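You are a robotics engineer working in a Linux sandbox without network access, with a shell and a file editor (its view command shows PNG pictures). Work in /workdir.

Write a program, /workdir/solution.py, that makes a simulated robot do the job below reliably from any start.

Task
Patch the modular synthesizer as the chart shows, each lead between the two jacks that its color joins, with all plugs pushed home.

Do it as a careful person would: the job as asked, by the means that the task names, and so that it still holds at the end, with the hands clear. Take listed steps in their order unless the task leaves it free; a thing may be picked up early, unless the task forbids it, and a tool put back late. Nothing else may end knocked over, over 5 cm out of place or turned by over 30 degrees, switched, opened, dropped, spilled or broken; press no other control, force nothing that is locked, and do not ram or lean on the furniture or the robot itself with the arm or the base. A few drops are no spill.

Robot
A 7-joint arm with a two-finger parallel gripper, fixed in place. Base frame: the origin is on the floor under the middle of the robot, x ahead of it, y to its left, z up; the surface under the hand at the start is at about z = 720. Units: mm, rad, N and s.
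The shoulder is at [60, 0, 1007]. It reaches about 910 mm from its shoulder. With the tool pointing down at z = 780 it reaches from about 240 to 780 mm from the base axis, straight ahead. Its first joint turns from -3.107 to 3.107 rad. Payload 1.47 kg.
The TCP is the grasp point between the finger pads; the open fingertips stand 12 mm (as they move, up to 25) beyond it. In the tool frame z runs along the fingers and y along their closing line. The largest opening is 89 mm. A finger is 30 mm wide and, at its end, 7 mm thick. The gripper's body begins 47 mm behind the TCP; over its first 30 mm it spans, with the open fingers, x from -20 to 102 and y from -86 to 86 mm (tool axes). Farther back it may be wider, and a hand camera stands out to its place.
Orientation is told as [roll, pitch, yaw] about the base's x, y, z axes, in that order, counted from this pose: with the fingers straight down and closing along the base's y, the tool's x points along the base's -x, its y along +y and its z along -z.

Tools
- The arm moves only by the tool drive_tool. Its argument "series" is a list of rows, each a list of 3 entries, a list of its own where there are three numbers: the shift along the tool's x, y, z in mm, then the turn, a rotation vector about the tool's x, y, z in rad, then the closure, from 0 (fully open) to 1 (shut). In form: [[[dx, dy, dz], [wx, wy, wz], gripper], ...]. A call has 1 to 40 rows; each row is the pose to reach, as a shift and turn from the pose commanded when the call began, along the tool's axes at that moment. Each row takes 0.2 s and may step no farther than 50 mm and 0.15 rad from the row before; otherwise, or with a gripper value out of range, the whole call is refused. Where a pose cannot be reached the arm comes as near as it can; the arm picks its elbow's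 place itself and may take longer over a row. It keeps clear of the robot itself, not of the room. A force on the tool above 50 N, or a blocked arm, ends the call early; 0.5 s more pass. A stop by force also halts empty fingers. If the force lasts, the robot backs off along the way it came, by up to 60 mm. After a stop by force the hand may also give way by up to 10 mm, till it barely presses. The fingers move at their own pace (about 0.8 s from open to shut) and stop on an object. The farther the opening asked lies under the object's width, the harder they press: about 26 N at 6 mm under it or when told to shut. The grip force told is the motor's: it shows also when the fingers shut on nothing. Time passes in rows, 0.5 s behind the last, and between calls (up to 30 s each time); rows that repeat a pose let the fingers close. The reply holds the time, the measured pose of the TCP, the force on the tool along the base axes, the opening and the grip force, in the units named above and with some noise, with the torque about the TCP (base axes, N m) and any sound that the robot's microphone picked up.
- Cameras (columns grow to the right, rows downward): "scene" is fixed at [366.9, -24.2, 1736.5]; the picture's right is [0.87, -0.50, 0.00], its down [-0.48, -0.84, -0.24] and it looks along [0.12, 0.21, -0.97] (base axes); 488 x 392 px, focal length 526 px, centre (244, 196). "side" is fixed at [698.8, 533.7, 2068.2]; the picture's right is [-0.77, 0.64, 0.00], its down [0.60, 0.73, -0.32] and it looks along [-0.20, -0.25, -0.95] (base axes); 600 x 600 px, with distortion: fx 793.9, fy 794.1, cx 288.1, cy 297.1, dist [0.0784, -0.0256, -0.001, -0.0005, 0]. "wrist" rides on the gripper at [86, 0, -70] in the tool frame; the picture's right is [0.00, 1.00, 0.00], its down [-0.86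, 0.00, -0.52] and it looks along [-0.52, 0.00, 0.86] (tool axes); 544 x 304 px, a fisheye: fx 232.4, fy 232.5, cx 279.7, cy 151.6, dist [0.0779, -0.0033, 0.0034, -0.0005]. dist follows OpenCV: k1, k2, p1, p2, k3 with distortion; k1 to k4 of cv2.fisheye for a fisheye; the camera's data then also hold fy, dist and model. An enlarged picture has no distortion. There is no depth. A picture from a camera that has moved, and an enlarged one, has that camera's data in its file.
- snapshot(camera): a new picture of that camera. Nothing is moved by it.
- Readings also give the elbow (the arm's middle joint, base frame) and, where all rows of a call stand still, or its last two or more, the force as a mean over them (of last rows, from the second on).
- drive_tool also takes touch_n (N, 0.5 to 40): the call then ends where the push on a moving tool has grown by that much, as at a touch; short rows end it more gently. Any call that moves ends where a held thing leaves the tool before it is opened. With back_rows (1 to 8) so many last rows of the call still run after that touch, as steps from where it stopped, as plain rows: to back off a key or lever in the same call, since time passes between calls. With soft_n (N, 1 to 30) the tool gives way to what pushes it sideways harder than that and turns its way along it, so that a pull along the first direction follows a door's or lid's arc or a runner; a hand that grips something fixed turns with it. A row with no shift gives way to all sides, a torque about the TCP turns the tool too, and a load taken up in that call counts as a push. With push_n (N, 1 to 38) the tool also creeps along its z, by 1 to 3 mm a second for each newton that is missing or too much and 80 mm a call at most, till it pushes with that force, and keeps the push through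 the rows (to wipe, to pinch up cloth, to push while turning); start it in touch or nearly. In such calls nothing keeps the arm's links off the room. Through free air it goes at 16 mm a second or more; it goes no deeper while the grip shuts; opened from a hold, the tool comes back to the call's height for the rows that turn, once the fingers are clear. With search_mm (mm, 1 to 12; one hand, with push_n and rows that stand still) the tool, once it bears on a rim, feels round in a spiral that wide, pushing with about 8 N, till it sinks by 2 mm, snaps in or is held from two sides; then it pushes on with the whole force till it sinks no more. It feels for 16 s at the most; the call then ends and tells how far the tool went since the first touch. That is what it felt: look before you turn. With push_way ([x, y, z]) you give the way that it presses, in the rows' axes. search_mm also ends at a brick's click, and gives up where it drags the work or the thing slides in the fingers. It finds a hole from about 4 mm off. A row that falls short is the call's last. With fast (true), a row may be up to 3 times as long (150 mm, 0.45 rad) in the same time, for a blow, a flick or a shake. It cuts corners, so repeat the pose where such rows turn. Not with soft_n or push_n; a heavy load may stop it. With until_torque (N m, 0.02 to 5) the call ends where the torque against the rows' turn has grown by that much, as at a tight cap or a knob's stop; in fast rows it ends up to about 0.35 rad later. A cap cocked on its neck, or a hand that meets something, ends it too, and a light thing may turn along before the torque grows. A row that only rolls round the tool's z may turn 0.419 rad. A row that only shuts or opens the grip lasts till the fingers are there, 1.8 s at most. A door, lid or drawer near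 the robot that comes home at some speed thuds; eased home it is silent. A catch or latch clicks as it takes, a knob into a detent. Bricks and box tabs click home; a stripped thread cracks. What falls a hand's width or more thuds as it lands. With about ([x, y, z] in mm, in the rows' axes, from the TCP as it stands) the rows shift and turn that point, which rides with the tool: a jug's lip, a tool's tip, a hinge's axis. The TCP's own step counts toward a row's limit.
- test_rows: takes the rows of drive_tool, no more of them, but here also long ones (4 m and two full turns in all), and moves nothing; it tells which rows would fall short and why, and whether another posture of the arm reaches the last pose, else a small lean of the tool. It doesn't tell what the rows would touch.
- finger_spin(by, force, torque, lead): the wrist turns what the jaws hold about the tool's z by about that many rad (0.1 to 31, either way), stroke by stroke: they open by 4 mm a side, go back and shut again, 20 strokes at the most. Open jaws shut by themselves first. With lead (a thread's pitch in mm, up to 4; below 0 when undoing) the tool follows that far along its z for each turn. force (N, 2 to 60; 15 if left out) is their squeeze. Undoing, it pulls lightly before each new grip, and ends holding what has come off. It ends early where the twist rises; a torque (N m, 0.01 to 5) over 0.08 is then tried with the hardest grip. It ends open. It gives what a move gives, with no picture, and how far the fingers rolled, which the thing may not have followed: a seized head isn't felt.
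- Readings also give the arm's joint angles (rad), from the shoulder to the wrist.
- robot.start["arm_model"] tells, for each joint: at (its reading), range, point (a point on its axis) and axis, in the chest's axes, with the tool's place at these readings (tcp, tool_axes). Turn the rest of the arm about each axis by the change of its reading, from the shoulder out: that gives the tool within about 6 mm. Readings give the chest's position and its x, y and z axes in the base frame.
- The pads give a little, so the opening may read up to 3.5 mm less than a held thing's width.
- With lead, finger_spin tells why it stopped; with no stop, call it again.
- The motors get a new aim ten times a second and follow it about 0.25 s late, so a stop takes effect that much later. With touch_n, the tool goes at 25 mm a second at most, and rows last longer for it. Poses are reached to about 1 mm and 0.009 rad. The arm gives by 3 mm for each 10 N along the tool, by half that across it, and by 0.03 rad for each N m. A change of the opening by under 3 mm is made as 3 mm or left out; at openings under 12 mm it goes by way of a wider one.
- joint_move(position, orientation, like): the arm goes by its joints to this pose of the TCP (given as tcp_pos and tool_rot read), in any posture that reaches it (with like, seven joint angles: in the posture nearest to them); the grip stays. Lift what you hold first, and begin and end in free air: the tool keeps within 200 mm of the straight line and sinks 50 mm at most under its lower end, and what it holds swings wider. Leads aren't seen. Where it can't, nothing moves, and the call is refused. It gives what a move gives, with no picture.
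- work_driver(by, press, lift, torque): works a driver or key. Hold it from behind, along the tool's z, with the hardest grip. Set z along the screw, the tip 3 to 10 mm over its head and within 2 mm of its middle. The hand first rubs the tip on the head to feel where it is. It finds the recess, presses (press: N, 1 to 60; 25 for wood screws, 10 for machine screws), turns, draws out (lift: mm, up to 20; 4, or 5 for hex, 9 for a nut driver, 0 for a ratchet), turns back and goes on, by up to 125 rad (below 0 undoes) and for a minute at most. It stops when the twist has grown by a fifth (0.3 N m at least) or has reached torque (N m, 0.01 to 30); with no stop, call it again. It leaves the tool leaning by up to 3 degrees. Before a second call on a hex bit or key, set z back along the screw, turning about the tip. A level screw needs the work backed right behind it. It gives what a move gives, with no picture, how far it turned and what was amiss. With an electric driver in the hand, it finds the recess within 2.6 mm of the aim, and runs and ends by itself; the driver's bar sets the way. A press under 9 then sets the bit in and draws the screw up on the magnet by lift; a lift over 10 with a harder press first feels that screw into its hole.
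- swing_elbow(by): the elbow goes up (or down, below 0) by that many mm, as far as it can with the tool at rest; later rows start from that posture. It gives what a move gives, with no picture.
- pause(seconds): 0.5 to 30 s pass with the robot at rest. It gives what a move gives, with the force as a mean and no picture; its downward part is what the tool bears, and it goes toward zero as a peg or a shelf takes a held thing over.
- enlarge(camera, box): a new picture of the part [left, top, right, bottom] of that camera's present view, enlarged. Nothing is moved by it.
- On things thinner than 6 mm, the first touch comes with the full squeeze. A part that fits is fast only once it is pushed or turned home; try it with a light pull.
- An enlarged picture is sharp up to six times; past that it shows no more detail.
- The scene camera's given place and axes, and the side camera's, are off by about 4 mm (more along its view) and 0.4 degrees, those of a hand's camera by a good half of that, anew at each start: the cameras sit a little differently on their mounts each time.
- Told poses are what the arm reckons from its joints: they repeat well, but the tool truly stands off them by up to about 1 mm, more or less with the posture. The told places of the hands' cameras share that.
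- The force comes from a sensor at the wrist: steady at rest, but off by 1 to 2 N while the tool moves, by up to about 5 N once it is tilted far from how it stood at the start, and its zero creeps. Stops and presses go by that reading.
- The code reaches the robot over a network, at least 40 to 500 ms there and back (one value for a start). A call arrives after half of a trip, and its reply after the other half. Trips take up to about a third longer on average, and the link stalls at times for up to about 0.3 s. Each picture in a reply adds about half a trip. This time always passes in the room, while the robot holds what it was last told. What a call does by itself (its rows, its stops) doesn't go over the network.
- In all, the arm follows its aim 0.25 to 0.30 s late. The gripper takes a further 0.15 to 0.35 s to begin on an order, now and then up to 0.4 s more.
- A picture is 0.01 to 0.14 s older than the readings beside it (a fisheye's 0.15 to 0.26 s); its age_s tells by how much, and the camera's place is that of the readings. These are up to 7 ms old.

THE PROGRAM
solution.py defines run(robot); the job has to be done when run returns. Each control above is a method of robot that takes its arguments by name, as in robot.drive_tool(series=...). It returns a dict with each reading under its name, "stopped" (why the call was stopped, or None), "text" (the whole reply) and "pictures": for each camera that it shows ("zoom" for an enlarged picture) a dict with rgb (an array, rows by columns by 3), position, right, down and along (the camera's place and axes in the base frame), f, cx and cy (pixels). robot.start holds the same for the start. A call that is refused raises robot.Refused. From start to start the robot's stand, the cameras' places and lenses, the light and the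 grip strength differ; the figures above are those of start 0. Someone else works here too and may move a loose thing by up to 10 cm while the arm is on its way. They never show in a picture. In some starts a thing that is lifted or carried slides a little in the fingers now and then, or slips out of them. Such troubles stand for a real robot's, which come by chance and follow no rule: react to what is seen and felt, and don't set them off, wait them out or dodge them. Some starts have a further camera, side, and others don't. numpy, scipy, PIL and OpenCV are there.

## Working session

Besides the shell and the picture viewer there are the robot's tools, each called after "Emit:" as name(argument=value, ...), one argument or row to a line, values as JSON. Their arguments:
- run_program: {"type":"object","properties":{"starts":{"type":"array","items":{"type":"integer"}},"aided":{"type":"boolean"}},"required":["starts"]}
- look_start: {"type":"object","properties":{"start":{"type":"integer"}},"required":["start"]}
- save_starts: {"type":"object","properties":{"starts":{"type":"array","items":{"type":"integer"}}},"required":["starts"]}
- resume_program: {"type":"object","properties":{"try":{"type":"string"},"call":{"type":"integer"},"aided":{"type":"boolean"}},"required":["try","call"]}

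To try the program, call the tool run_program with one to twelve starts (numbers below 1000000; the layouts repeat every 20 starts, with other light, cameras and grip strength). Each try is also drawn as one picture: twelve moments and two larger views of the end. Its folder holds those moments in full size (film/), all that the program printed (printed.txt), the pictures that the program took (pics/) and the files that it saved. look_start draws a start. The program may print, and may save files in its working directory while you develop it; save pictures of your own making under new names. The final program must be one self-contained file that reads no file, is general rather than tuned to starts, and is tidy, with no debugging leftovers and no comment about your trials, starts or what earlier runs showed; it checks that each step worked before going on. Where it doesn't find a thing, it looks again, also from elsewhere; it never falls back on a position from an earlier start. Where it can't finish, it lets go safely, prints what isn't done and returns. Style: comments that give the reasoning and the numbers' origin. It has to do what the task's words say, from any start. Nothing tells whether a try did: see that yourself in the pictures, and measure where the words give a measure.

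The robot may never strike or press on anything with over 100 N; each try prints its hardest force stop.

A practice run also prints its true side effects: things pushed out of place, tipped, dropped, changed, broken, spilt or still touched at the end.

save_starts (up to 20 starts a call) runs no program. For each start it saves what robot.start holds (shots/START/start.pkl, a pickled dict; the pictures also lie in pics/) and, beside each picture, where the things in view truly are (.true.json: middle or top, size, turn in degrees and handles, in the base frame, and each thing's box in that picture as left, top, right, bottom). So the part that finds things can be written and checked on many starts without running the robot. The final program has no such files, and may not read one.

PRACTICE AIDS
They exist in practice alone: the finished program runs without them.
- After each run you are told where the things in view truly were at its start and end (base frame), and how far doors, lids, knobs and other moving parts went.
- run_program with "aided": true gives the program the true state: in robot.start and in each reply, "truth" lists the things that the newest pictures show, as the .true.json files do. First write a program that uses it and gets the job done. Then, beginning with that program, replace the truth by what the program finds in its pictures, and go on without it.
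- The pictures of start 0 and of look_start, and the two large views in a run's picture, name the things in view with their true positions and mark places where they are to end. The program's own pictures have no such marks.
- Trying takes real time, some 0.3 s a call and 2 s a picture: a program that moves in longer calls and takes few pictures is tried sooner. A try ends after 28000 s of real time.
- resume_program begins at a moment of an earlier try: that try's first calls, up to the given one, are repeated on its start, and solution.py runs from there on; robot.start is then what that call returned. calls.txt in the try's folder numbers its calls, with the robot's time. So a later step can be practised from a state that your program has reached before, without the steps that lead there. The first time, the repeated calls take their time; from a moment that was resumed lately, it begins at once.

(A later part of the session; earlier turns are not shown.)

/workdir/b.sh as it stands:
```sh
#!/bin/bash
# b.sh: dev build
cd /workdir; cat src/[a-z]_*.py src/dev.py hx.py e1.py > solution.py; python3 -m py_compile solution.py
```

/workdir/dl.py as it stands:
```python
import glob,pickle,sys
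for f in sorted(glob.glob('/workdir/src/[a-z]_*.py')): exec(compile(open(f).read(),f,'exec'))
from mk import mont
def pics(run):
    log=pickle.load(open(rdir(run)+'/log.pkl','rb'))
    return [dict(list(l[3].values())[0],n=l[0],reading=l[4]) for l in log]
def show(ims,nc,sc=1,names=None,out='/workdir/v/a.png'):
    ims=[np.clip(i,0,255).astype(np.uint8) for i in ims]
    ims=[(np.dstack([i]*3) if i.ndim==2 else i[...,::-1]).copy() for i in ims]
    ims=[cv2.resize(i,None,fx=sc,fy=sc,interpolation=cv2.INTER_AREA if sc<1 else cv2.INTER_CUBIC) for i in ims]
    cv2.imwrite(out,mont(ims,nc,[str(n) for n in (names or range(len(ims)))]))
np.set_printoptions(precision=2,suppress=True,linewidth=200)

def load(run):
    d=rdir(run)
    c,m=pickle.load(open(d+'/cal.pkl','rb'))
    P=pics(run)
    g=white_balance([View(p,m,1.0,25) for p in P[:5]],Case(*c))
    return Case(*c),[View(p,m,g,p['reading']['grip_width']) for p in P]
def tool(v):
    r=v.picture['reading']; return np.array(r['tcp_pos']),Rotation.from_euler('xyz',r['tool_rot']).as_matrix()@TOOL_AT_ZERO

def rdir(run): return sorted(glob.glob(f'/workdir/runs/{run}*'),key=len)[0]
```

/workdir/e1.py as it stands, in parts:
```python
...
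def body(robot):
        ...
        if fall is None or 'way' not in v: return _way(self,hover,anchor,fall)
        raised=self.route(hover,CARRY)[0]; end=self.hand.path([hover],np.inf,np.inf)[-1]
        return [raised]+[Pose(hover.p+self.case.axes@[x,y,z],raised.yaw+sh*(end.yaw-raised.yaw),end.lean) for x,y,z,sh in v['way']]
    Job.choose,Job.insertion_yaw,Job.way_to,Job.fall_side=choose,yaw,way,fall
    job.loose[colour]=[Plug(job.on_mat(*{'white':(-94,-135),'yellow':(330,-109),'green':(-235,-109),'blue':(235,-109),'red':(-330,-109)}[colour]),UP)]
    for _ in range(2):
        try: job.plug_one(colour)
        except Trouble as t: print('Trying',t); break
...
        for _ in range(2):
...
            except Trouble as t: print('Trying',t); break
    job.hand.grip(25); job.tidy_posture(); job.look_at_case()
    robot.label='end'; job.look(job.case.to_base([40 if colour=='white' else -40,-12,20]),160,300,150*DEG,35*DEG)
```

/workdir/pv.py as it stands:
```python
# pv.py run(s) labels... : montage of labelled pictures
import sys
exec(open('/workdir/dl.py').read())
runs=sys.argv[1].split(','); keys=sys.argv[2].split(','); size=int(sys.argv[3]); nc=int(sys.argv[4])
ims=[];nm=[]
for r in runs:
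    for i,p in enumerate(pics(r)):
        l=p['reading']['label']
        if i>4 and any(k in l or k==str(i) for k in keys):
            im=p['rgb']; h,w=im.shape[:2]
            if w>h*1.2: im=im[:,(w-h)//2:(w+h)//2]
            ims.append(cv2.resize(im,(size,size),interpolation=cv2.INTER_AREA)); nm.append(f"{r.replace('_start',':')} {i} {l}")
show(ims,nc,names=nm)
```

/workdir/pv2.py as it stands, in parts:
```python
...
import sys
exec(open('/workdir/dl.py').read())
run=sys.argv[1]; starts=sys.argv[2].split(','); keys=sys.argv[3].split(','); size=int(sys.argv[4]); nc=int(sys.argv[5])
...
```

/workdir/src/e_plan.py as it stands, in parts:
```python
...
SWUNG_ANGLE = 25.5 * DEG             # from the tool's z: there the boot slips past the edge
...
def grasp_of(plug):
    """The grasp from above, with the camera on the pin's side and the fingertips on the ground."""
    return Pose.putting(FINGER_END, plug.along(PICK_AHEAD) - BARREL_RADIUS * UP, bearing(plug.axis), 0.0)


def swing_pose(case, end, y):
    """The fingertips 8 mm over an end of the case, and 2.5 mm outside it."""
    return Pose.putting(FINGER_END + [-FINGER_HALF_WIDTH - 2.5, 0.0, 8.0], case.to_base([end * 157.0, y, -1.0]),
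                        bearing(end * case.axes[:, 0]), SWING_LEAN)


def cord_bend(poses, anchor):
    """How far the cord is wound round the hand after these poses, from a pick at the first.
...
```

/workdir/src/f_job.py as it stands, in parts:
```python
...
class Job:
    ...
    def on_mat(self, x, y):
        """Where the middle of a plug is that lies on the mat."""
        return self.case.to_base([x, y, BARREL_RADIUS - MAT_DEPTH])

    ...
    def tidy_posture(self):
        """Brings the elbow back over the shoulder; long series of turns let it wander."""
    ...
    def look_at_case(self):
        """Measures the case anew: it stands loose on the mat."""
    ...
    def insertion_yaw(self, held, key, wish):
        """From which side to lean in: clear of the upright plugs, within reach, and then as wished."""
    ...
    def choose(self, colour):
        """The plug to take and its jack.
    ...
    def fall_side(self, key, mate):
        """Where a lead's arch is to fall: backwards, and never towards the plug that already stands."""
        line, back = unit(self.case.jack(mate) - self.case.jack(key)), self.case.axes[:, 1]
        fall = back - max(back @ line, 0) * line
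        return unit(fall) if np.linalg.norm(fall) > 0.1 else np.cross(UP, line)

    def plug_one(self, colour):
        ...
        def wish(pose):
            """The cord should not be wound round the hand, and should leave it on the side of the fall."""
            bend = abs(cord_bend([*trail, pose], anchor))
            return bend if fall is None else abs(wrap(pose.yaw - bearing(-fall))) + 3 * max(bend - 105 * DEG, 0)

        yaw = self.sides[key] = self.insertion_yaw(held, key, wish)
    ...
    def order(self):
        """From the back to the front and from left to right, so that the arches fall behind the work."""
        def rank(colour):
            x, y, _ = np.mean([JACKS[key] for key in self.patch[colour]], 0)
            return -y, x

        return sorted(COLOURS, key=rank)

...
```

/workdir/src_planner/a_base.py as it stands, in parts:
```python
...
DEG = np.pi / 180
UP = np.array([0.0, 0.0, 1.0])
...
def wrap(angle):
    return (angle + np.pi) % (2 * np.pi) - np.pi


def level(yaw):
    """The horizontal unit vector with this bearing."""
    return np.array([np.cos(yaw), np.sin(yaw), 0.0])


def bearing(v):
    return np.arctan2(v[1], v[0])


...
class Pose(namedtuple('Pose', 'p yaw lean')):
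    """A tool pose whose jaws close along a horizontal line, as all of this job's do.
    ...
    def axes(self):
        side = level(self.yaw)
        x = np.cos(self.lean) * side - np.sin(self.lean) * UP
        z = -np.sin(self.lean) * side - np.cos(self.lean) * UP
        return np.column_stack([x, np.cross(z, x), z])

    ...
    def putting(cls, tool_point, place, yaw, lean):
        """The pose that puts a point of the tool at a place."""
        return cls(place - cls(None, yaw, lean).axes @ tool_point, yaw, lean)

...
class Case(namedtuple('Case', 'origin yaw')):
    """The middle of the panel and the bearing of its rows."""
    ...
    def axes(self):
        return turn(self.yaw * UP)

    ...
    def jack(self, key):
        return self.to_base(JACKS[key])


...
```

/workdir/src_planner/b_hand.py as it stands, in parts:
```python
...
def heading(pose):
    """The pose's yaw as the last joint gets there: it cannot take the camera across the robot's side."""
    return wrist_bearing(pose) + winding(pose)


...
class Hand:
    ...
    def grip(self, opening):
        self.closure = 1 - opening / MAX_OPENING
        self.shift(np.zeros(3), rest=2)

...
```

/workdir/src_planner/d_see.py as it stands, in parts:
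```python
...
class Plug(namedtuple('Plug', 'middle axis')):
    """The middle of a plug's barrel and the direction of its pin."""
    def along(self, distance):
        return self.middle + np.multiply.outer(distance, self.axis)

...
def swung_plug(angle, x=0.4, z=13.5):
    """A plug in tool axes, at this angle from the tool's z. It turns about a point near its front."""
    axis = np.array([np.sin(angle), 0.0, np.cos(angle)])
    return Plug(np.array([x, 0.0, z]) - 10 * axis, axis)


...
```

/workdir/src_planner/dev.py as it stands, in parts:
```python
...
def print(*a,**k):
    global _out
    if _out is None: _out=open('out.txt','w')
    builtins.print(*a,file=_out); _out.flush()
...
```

View /workdir/v/a.png

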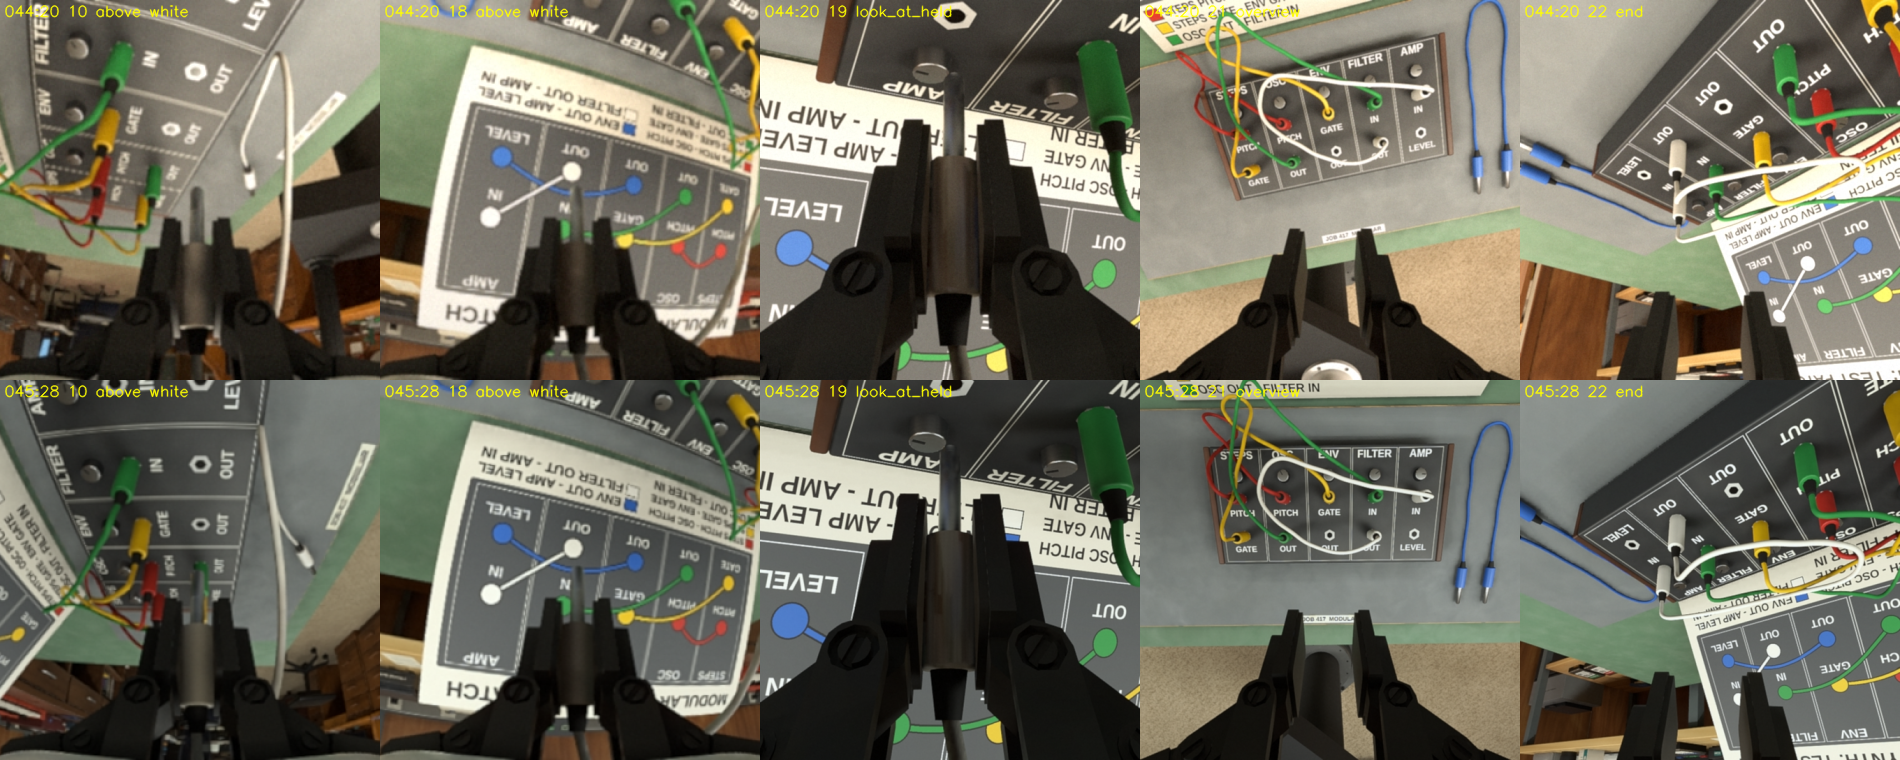

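```bash
cd /workdir && cat > queue.txt <<'E'
dict(run='028_start20',colour='white',yaws=(None,-90),then='blue')
dict(run='028_start20',colour='white',yaws=(-30,-90),then='blue')
dict(run='028_start28',colour='white',yaws=(-30,-80),then='blue')
E
python3 - <<'E'
p='/workdir/e1.py'; s=open(p).read()
s=s.replace("    job.hand.grip(25); job.tidy_posture(); job.look_at_case()\n","""    if 'then' in v:
        Job.choose,Job.insertion_yaw,Job.way_to,Job.fall_side=_choose,_yaw,_way,_fall
        job.loose['blue']=[Plug(job.on_mat(235,-109),UP)]
        for _ in range(2):
            try: job.plug_one('blue')
            except Trouble as t: print('Trying',t); break
    job.hand.grip(25); job.tidy_posture(); job.look_at_case()
""")
open(p,'w').write(s)
E
./b.sh
```

```text
(no output)
```

Emit:
resume_program(
  try="028_start20",
  call=322,
)

```text
start 20: the program ran to its end; ended at 1116 s after 205 calls; force stops 0; side effects: none; picture: runs/046_start20/film.png
truly, at the start (base frame, mm): red patch lead middle [268.0, 522.0, 732.0]; red patch plug middle [155.0, 441.0, 737.0], turned -45.0 degrees; red patch plug middle [186.0, 409.0, 737.0], turned -45.0 degrees; yellow patch lead middle [734.0, 55.0, 732.0]; yellow patch plug middle [621.0, -26.0, 737.0], turned -45.0 degrees; yellow patch plug middle [653.0, -58.0, 737.0], turned -45.0 degrees; green patch lead middle [335.0, 455.0, 732.0]; green patch plug middle [222.0, 374.0, 737.0], turned -45.0 degrees; green patch plug middle [254.0, 342.0, 737.0], turned -45.0 degrees; blue patch lead middle [667.0, 122.0, 732.0]; blue patch plug middle [554.0, 41.0, 737.0], turned -45.0 degrees; blue patch plug middle [586.0, 10.0, 737.0], turned -45.0 degrees; white patch lead middle [415.0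, 156.0, 732.0]; white patch plug middle [302.0, 237.0, 737.0], turned -145.0 degrees; white patch plug middle [334.0, 269.0, 737.0], turned 62.0 degrees; modular synthesizer case middle [488.0, 276.0, 759.0], turned -45.0 degrees
truly, at the end (base frame, mm): red patch lead middle [440.0, 415.0, 799.0]; red patch plug middle [415.0, 367.0, 786.0], turned -121.0 degrees; red patch plug middle [456.0, 326.0, 786.0], turned -75.0 degrees; yellow patch lead middle [469.0, 370.0, 820.0]; yellow patch plug middle [497.0, 285.0, 786.0], turned -48.0 degrees; yellow patch plug middle [381.0, 333.0, 786.0], turned 21.0 degrees; green patch lead middle [486.0, 349.0, 828.0]; green patch plug middle [422.0, 292.0, 786.0], turned -41.0 degrees; green patch plug middle [538.0, 244.0, 786.0], turned -84.0 degrees; blue patch lead middle [568.0, 233.0, 826.0]; blue patch plug middle [463.0, 251.0, 786.0], turned -52.0 degrees; blue patch plug middle [544.0, 168.0, 786.0], turned 1.0 degrees; white patch lead middle [472.0, 234.0, 839.0]; white patch plug middle [579.0, 202.0, 786.0], turned 165.0 degrees; white patch plug middle [504.0, 210.0, 786.0], turned -146.0 degrees; modular synthesizer case middle [488.0, 276.0, 759.0], turned -45.0 degrees
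```

Emit:
resume_program(
  try="028_start20",
  call=322,
)

```text
start 20: the program ran to its end; ended at 1137 s after 208 calls; force stops 0; side effects: none; picture: runs/047_start20/film.png
truly, at the start (base frame, mm): red patch lead middle [268.0, 522.0, 732.0]; red patch plug middle [155.0, 441.0, 737.0], turned -45.0 degrees; red patch plug middle [186.0, 409.0, 737.0], turned -45.0 degrees; yellow patch lead middle [734.0, 55.0, 732.0]; yellow patch plug middle [621.0, -26.0, 737.0], turned -45.0 degrees; yellow patch plug middle [653.0, -58.0, 737.0], turned -45.0 degrees; green patch lead middle [335.0, 455.0, 732.0]; green patch plug middle [222.0, 374.0, 737.0], turned -45.0 degrees; green patch plug middle [254.0, 342.0, 737.0], turned -45.0 degrees; blue patch lead middle [667.0, 122.0, 732.0]; blue patch plug middle [554.0, 41.0, 737.0], turned -45.0 degrees; blue patch plug middle [586.0, 10.0, 737.0], turned -45.0 degrees; white patch lead middle [415.0, 156.0, 732.0]; white patch plug middle [302.0, 237.0, 737.0], turned -145.0 degrees; white patch plug middle [334.0, 269.0, 737.0], turned 62.0 degrees; modular synthesizer case middle [488.0, 276.0, 759.0], turned -45.0 degrees
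truly, at the end (base frame, mm): red patch lead middle [440.0, 414.0, 798.0]; red patch plug middle [415.0, 367.0, 786.0], turned -121.0 degrees; red patch plug middle [456.0, 326.0, 786.0], turned -75.0 degrees; yellow patch lead middle [469.0, 369.0, 817.0]; yellow patch plug middle [497.0, 285.0, 786.0], turned -48.0 degrees; yellow patch plug middle [381.0, 333.0, 786.0], turned 21.0 degrees; green patch lead middle [486.0, 349.0, 821.0]; green patch plug middle [422.0, 292.0, 786.0], turned -41.0 degrees; green patch plug middle [538.0, 243.0, 786.0], turned -84.0 degrees; blue patch lead middle [567.0, 234.0, 826.0]; blue patch plug middle [463.0, 251.0, 786.0], turned -53.0 degrees; blue patch plug middle [544.0, 168.0, 786.0], turned 1.0 degrees; white patch lead middle [525.0, 286.0, 830.0]; white patch plug middle [579.0, 202.0, 786.0], turned 162.0 degrees; white patch plug middle [504.0, 209.0, 786.0], turned 93.0 degrees; modular synthesizer case middle [488.0, 276.0, 759.0], turned -45.0 degrees
```

Emit:
resume_program(
  try="028_start28",
  call=328,
)

```text
start 28: the program ran to its end; ended at 1115 s after 202 calls; force stops 0; side effects: none; picture: runs/048_start28/film.png
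truly, at the start (base frame, mm): red patch lead middle [303.0, 699.0, 732.0]; red patch plug middle [190.0, 618.0, 737.0], turned -45.0 degrees; red patch plug middle [222.0, 586.0, 737.0], turned -45.0 degrees; yellow patch lead middle [770.0, 232.0, 732.0]; yellow patch plug middle [657.0, 151.0, 737.0], turned -45.0 degrees; yellow patch plug middle [688.0, 119.0, 737.0], turned -45.0 degrees; green patch lead middle [370.0, 632.0, 732.0]; green patch plug middle [257.0, 551.0, 737.0], turned -45.0 degrees; green patch plug middle [289.0, 519.0, 737.0], turned -45.0 degrees; blue patch lead middle [702.0, 299.0, 732.0]; blue patch plug middle [589.0, 218.0, 737.0], turned -45.0 degrees; blue patch plug middle [621.0, 186.0, 737.0], turned -45.0 degrees; white patch lead middle [451.0, 333.0, 732.0]; white patch plug middle [338.0, 414.0, 737.0], turned -145.0 degrees; white patch plug middle [370.0, 446.0, 737.0], turned 62.0 degrees
truly, at the end (base frame, mm): red patch lead middle [484.0, 584.0, 794.0]; red patch plug middle [450.0, 543.0, 786.0], turned -123.0 degrees; red patch plug middle [491.0, 502.0, 786.0], turned -59.0 degrees; yellow patch lead middle [502.0, 547.0, 814.0]; yellow patch plug middle [532.0, 461.0, 786.0], turned -11.0 degrees; yellow patch plug middle [416.0, 509.0, 786.0], turned 29.0 degrees; green patch lead middle [523.0, 526.0, 821.0]; green patch plug middle [457.0, 468.0, 786.0], turned -49.0 degrees; green patch plug middle [573.0, 420.0, 786.0], turned -72.0 degrees; blue patch lead middle [599.0, 422.0, 827.0]; blue patch plug middle [498.0, 427.0, 786.0], turned -19.0 degrees; blue patch plug middle [580.0, 345.0, 786.0], turned 11.0 degrees; white patch lead middle [544.0, 458.0, 830.0]; white patch plug middle [614.0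, 379.0, 786.0], turned 173.0 degrees; white patch plug middle [539.0, 386.0, 786.0], turned 94.0 degrees; modular synthesizer case middle [524.0, 453.0, 759.0], turned -45.0 degrees
```

```bash
cd /workdir && for r in 046_start20 047_start20 048_start28; do grep -hE "VARIANT|^=====|^yaw|^push|^Trying|WIPE|RELEAN|HOOKED|Error" runs/$r/out.txt | tr '\n' '|'; echo; done; python3 pv.py 046_start20,047_start20,048_start28 '21,27,29,37,end' 380 5
```

```text
VARIANT dict(run='028_start20',colour='white',yaws=(None,-90),then='blue')|===== white (3, 0)|yaw 90|push 8 10.6 |push 22 -1.4 snap|===== white (4, 1)|yaw -90|push 8 10.9 |push 22 -0.4 snap|===== blue (2, 0)|yaw -90|push 8 12.0 |push 22 0.1 snap|===== blue (4, 0)|yaw -90|push 8 10.4 |push 22 -0.4 snap|
VARIANT dict(run='028_start20',colour='white',yaws=(-30,-90),then='blue')|===== white (3, 0)|yaw -30|push 8 12.5 |push 22 0.4 snap|===== white (4, 1)|yaw -90|push 8 10.6 |push 22 -0.4 snap|===== blue (2, 0)|yaw -90|push 8 11.9 |push 22 -0.1 snap|===== blue (4, 0)|yaw -90|push 8 11.1 |push 22 -0.4 snap|
VARIANT dict(run='028_start28',colour='white',yaws=(-30,-80),then='blue')|===== white (3, 0)|yaw -30|push 8 11.9 |push 22 0.9 snap|===== white (4, 1)|yaw -80|push 8 9.9 |push 22 -1.1 snap|===== blue (2, 0)|yaw -70|WIPE -120 31|push 8 13.7 |push 22 1.8 snap|===== blue (4, 0)|yaw -80|push 8 13.4 |push 22 3.1 |push 30 0.5 snap|
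```

View /workdir/v/a.png

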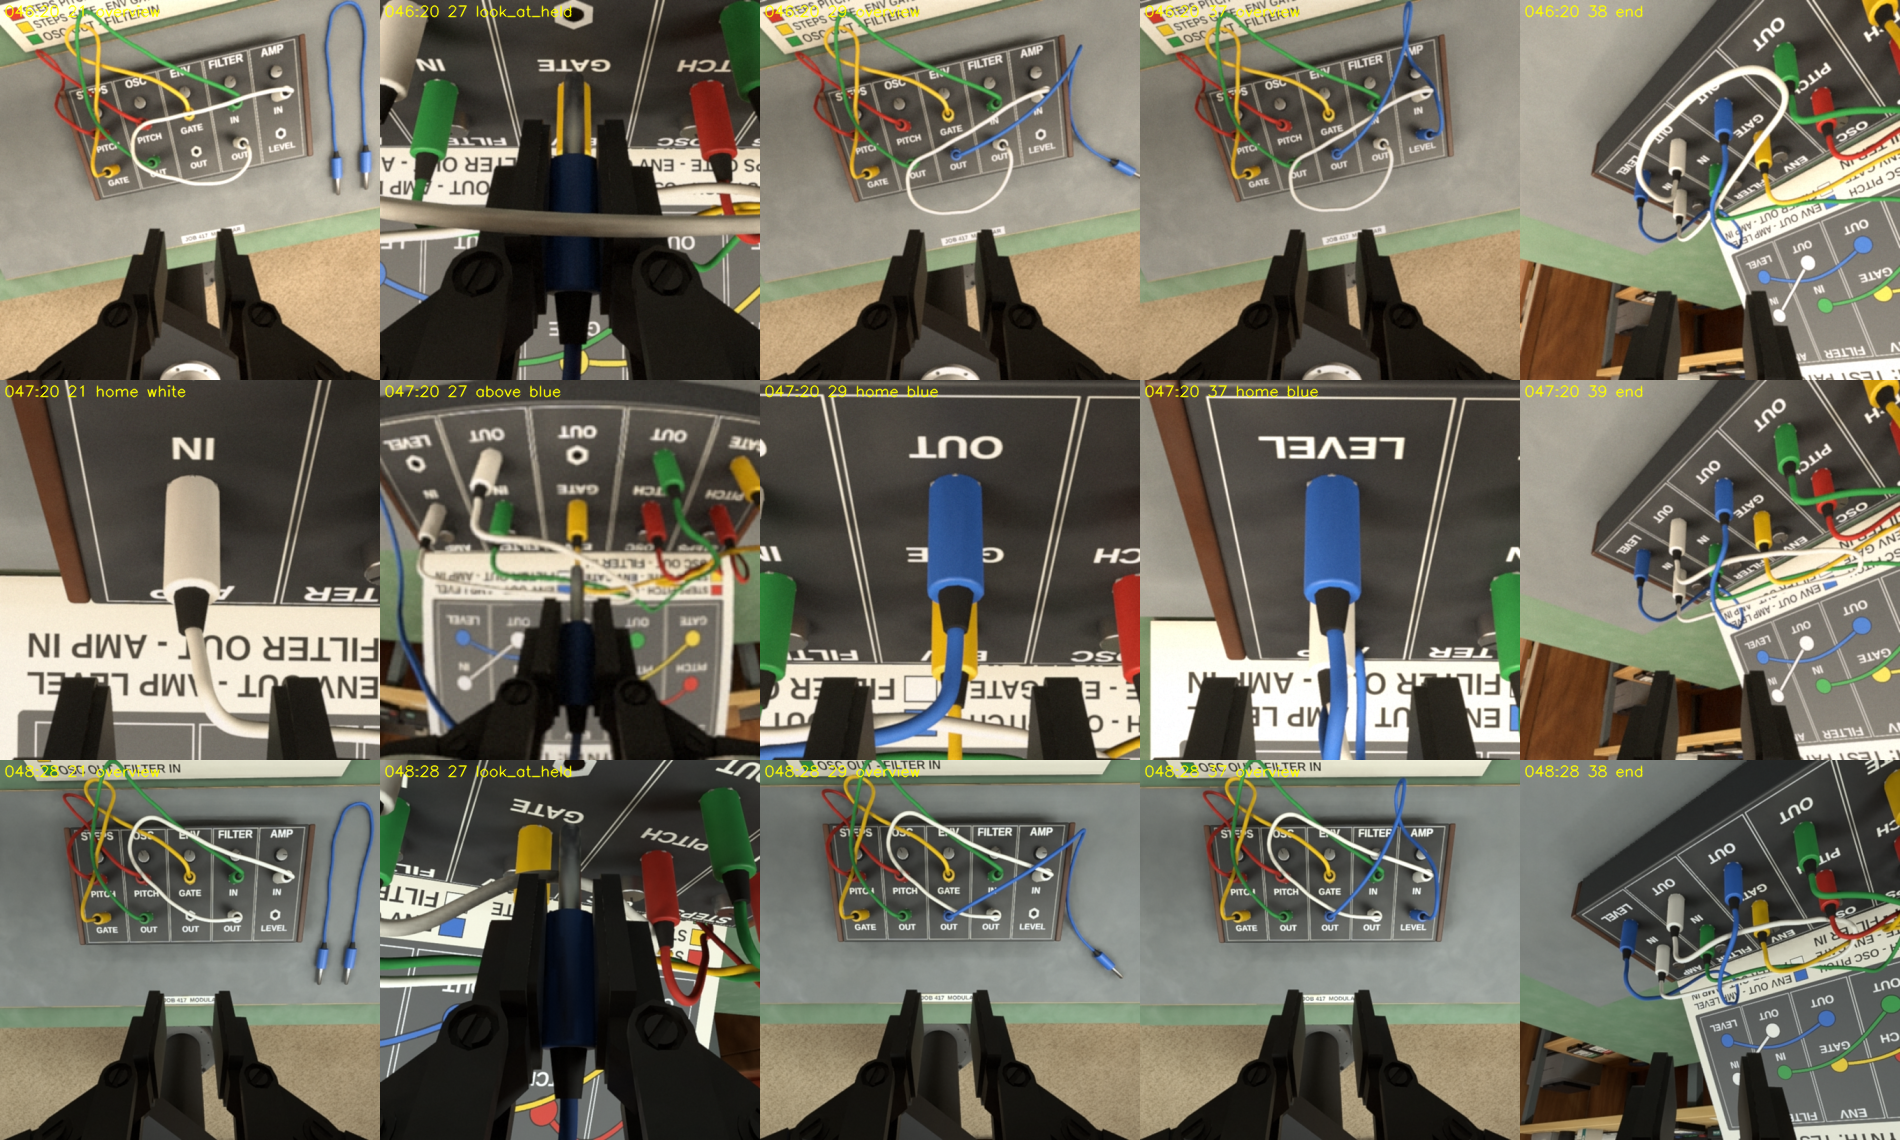

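```bash
cd /workdir && python3 - <<'E'
p='src/f_job.py'; s=open(p).read()
s=s.replace('''            """The cord should not be wound round the hand, and should leave it on the side of the fall."""
            bend = abs(cord_bend([*trail, pose], anchor))
            return bend if fall is None else abs(wrap(pose.yaw - bearing(-fall))) + 3 * max(bend - 105 * DEG, 0)
''','''            """The cord should leave the hand on the side of the fall, and not be wound round it."""
            astray = wrap(pose.yaw + np.pi - bearing(self.case.axes[:, 1] if fall is None else fall))
            return abs(astray) + 3 * max(abs(cord_bend([*trail, pose], anchor)) - 150 * DEG, 0)
''')
open(p,'w').write(s)
E
: > e1.py; ./b.sh
grep -h -A12 "^=====" runs/046_start20/out.txt runs/048_start28/out.txt runs/028_start2[0127]/out.txt | grep -E "^=====|^close" | paste - - | cut -c1-90 | sort | awk 'NR%2==1' | head -30
cat > t11.py <<'E'
exec(open('/workdir/dl.py').read())
dbg=lambda *a:None
PATCH={'red':[(0,1),(1,1)],'yellow':[(0,0),(2,1)],'green':[(1,0),(3,1)],'blue':[(2,0),(4,0)],'white':[(3,0),(4,1)]}
L={'red':[(-308,-109,-90),(-353,-109,-90)],'green':[(-212,-109,-90),(-257,-109,-90)],'yellow':[(308,-109,-90),(353,-109,-90)],'blue':[(212,-109,-90),(257,-109,-90)],'white':[(-94,-114,180),(-94,-159,180)]}
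L2={'red':[(-330,-100,-125)],'green':[(-248,-123,-141),(-250,-115,-110)],'yellow':[(270,-60,-40),(300,-90,-60)],'blue':[(250,-115,-50)],'white':[(-85,-160,180),(-80,-165,210),(-80,-150,150)]}
class H:
    def can_reach(s,*a): return True
    pose=Pose(np.array([400,0,1000.]),0,0)
for o in [(488,276),(417,417),(523,452),(453,311),(559,276),(523,382)]:
    j=Job.__new__(Job); j.case=Case(np.array([*o,780.]),-45*DEG); j.filled={}; j.patch=PATCH; j.hand=H()
    out=[]
    for c in j.order():
        mk=lambda l:[Plug(j.on_mat(x,y),level(j.case.yaw+a*DEG)) for x,y,a in l]
        pl=mk(L[c]); j.find=lambda c:pl
        plug,key=j.choose(c); mate=[k for k in PATCH[c] if k!=key][0]; res=[]
        for n,(plugs,k) in enumerate((([plug],key),(mk(L2[c]),mate))):
            anchor,fall=(pl[1].along(-80.),None) if n==0 else (j.case.jack(key),j.fall_side(mate,key))
            for p in plugs:
                here=grasp_of(p)
                st=min((swing_pose(j.case,e,-55.) for e in (-1,1)),key=lambda q:np.linalg.norm(q.p-here.p)+100*abs(cord_bend([here,q],anchor)))
                def wish(pose):
                    a=wrap(pose.yaw+np.pi-bearing(j.case.axes[:,1] if fall is None else fall))
                    return abs(a)+3*max(abs(cord_bend([here,st,pose],anchor))-150*DEG,0)
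                y=j.insertion_yaw(swung_plug(SWUNG_ANGLE),k,wish)
                q=Pose.putting(swung_plug(SWUNG_ANGLE).tip,j.case.jack(k)-20*UP,y,SWUNG_ANGLE)
                res.append(f"{round((heading(q)-j.case.yaw)/DEG)}({round(cord_bend([here,st,q],anchor)/DEG)})")
            j.filled[k]=c
        out.append(f"{c[0]}{key[0]}{key[1]} "+' '.join(res))
    print(o,' | '.join(out))
E
python3 t11.py
```

```text
===== blue (2, 0)	close [ 212.1 -110.   -43.8] -90.1 -1.0
===== blue (2, 0)	close [ 212.8 -107.3  -44.3] -90.0 -1.2
===== blue (2, 0)	close [ 213.  -108.8  -43.6] -92.0 -1.3
===== blue (4, 0)	close [ 251.5 -114.8  -44.4] -40.1 -3.2
===== blue (4, 0)	close [ 252.1 -113.6  -44.8] -38.1 -2.5
===== blue (4, 0)	close [ 252.5 -113.6  -44.9] -37.5 -3.0
===== green (1, 0)	close [-244.9 -120.9  -44.5] -140.8 -2.8
===== green (1, 0)	close [-245.6 -120.9  -44.2] -140.4 -2.5
===== green (3, 1)	close [-211.2 -111.4  -45.6] -87.6 -1.6
===== green (3, 1)	close [-212.4 -108.4  -44. ] -90.0 -1.2
===== red (0, 1)	close [-347.5 -109.   -44.4] -146.4 -3.0
===== red (0, 1)	close [-348.5 -107.7  -44.4] -146.0 -3.1
===== red (1, 1)	close [-306.  -111.1  -43.8] -90.0 -1.2
===== red (1, 1)	close [-307.5 -108.5  -43.7] -90.0 -0.7
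===== white (3, 0)	close [ -89.  -168.8  -43.3] -136.9 -4.0
===== white (3, 0)	close [ -89.5 -167.7  -42.9] -147.2 0.2
===== white (3, 0)	close [ -93.8 -114.5  -42.4] -180.0 0.1
===== white (4, 1)	close [ -90.5 -165.9  -43.4] -155.5 -1.1
===== white (4, 1)	close [ -93.1 -165.   -42.7] -145.3 -0.1
===== white (4, 1)	close [ -93.6 -112.8  -42.7] 179.8 0.0
===== yellow (0, 0)	close [304.1 -90.8 -43.2] -27.9 -5.0
===== yellow (0, 0)	close [318.3 -97.9 -44.3] -24.3 -3.1
===== yellow (2, 1)	close [ 307.1 -109.8  -43.8] -90.0 -0.9
===== yellow (2, 1)	close [ 308.1 -108.3  -44.8] -90.1 -1.2
(488, 276) r11 250(-117) 260(75) | y21 -90(96) -70(85) -70(85) | g31 240(-127) 250(46) 250(46) | w30 -90(-149) -90(-126) -90(-126) -90(-126) | b20 -90(87) -90(-87)
(417, 417) r11 260(-107) 270(85) | y21 -70(116) -60(95) -60(95) | g31 250(-117) 270(65) 270(65) | w30 -80(-138) -80(-116) -80(-116) -80(-116) | b20 -70(107) -80(-77)
(523, 452) r11 260(-107) 260(75) | y21 -70(116) -60(95) -60(95) | g31 250(-117) 260(55) 260(55) | w30 -80(-138) -80(-116) -80(-116) -80(-116) | b20 -70(107) -80(-77)
(453, 311) r11 250(-117) 260(75) | y21 -80(106) -70(85) -70(85) | g31 240(-127) 250(46) 250(46) | w30 -90(-149) -90(-126) -90(-126) -90(-126) | b20 -80(97) -90(-87)
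(559, 276) r11 240(-127) 250(65) | y21 -90(96) -70(85) -70(85) | g31 210(-157) 240(36) 240(36) | w30 -90(-149) -90(-126) -90(-126) -90(-126) | b20 -90(87) -90(-87)
(523, 382) r11 250(-117) 260(75) | y21 -80(106) -70(85) -70(85) | g31 240(-127) 250(46) 250(46) | w30 -90(-149) -90(-126) -90(-126) -90(-126) | b20 -80(97) -90(-87)
```

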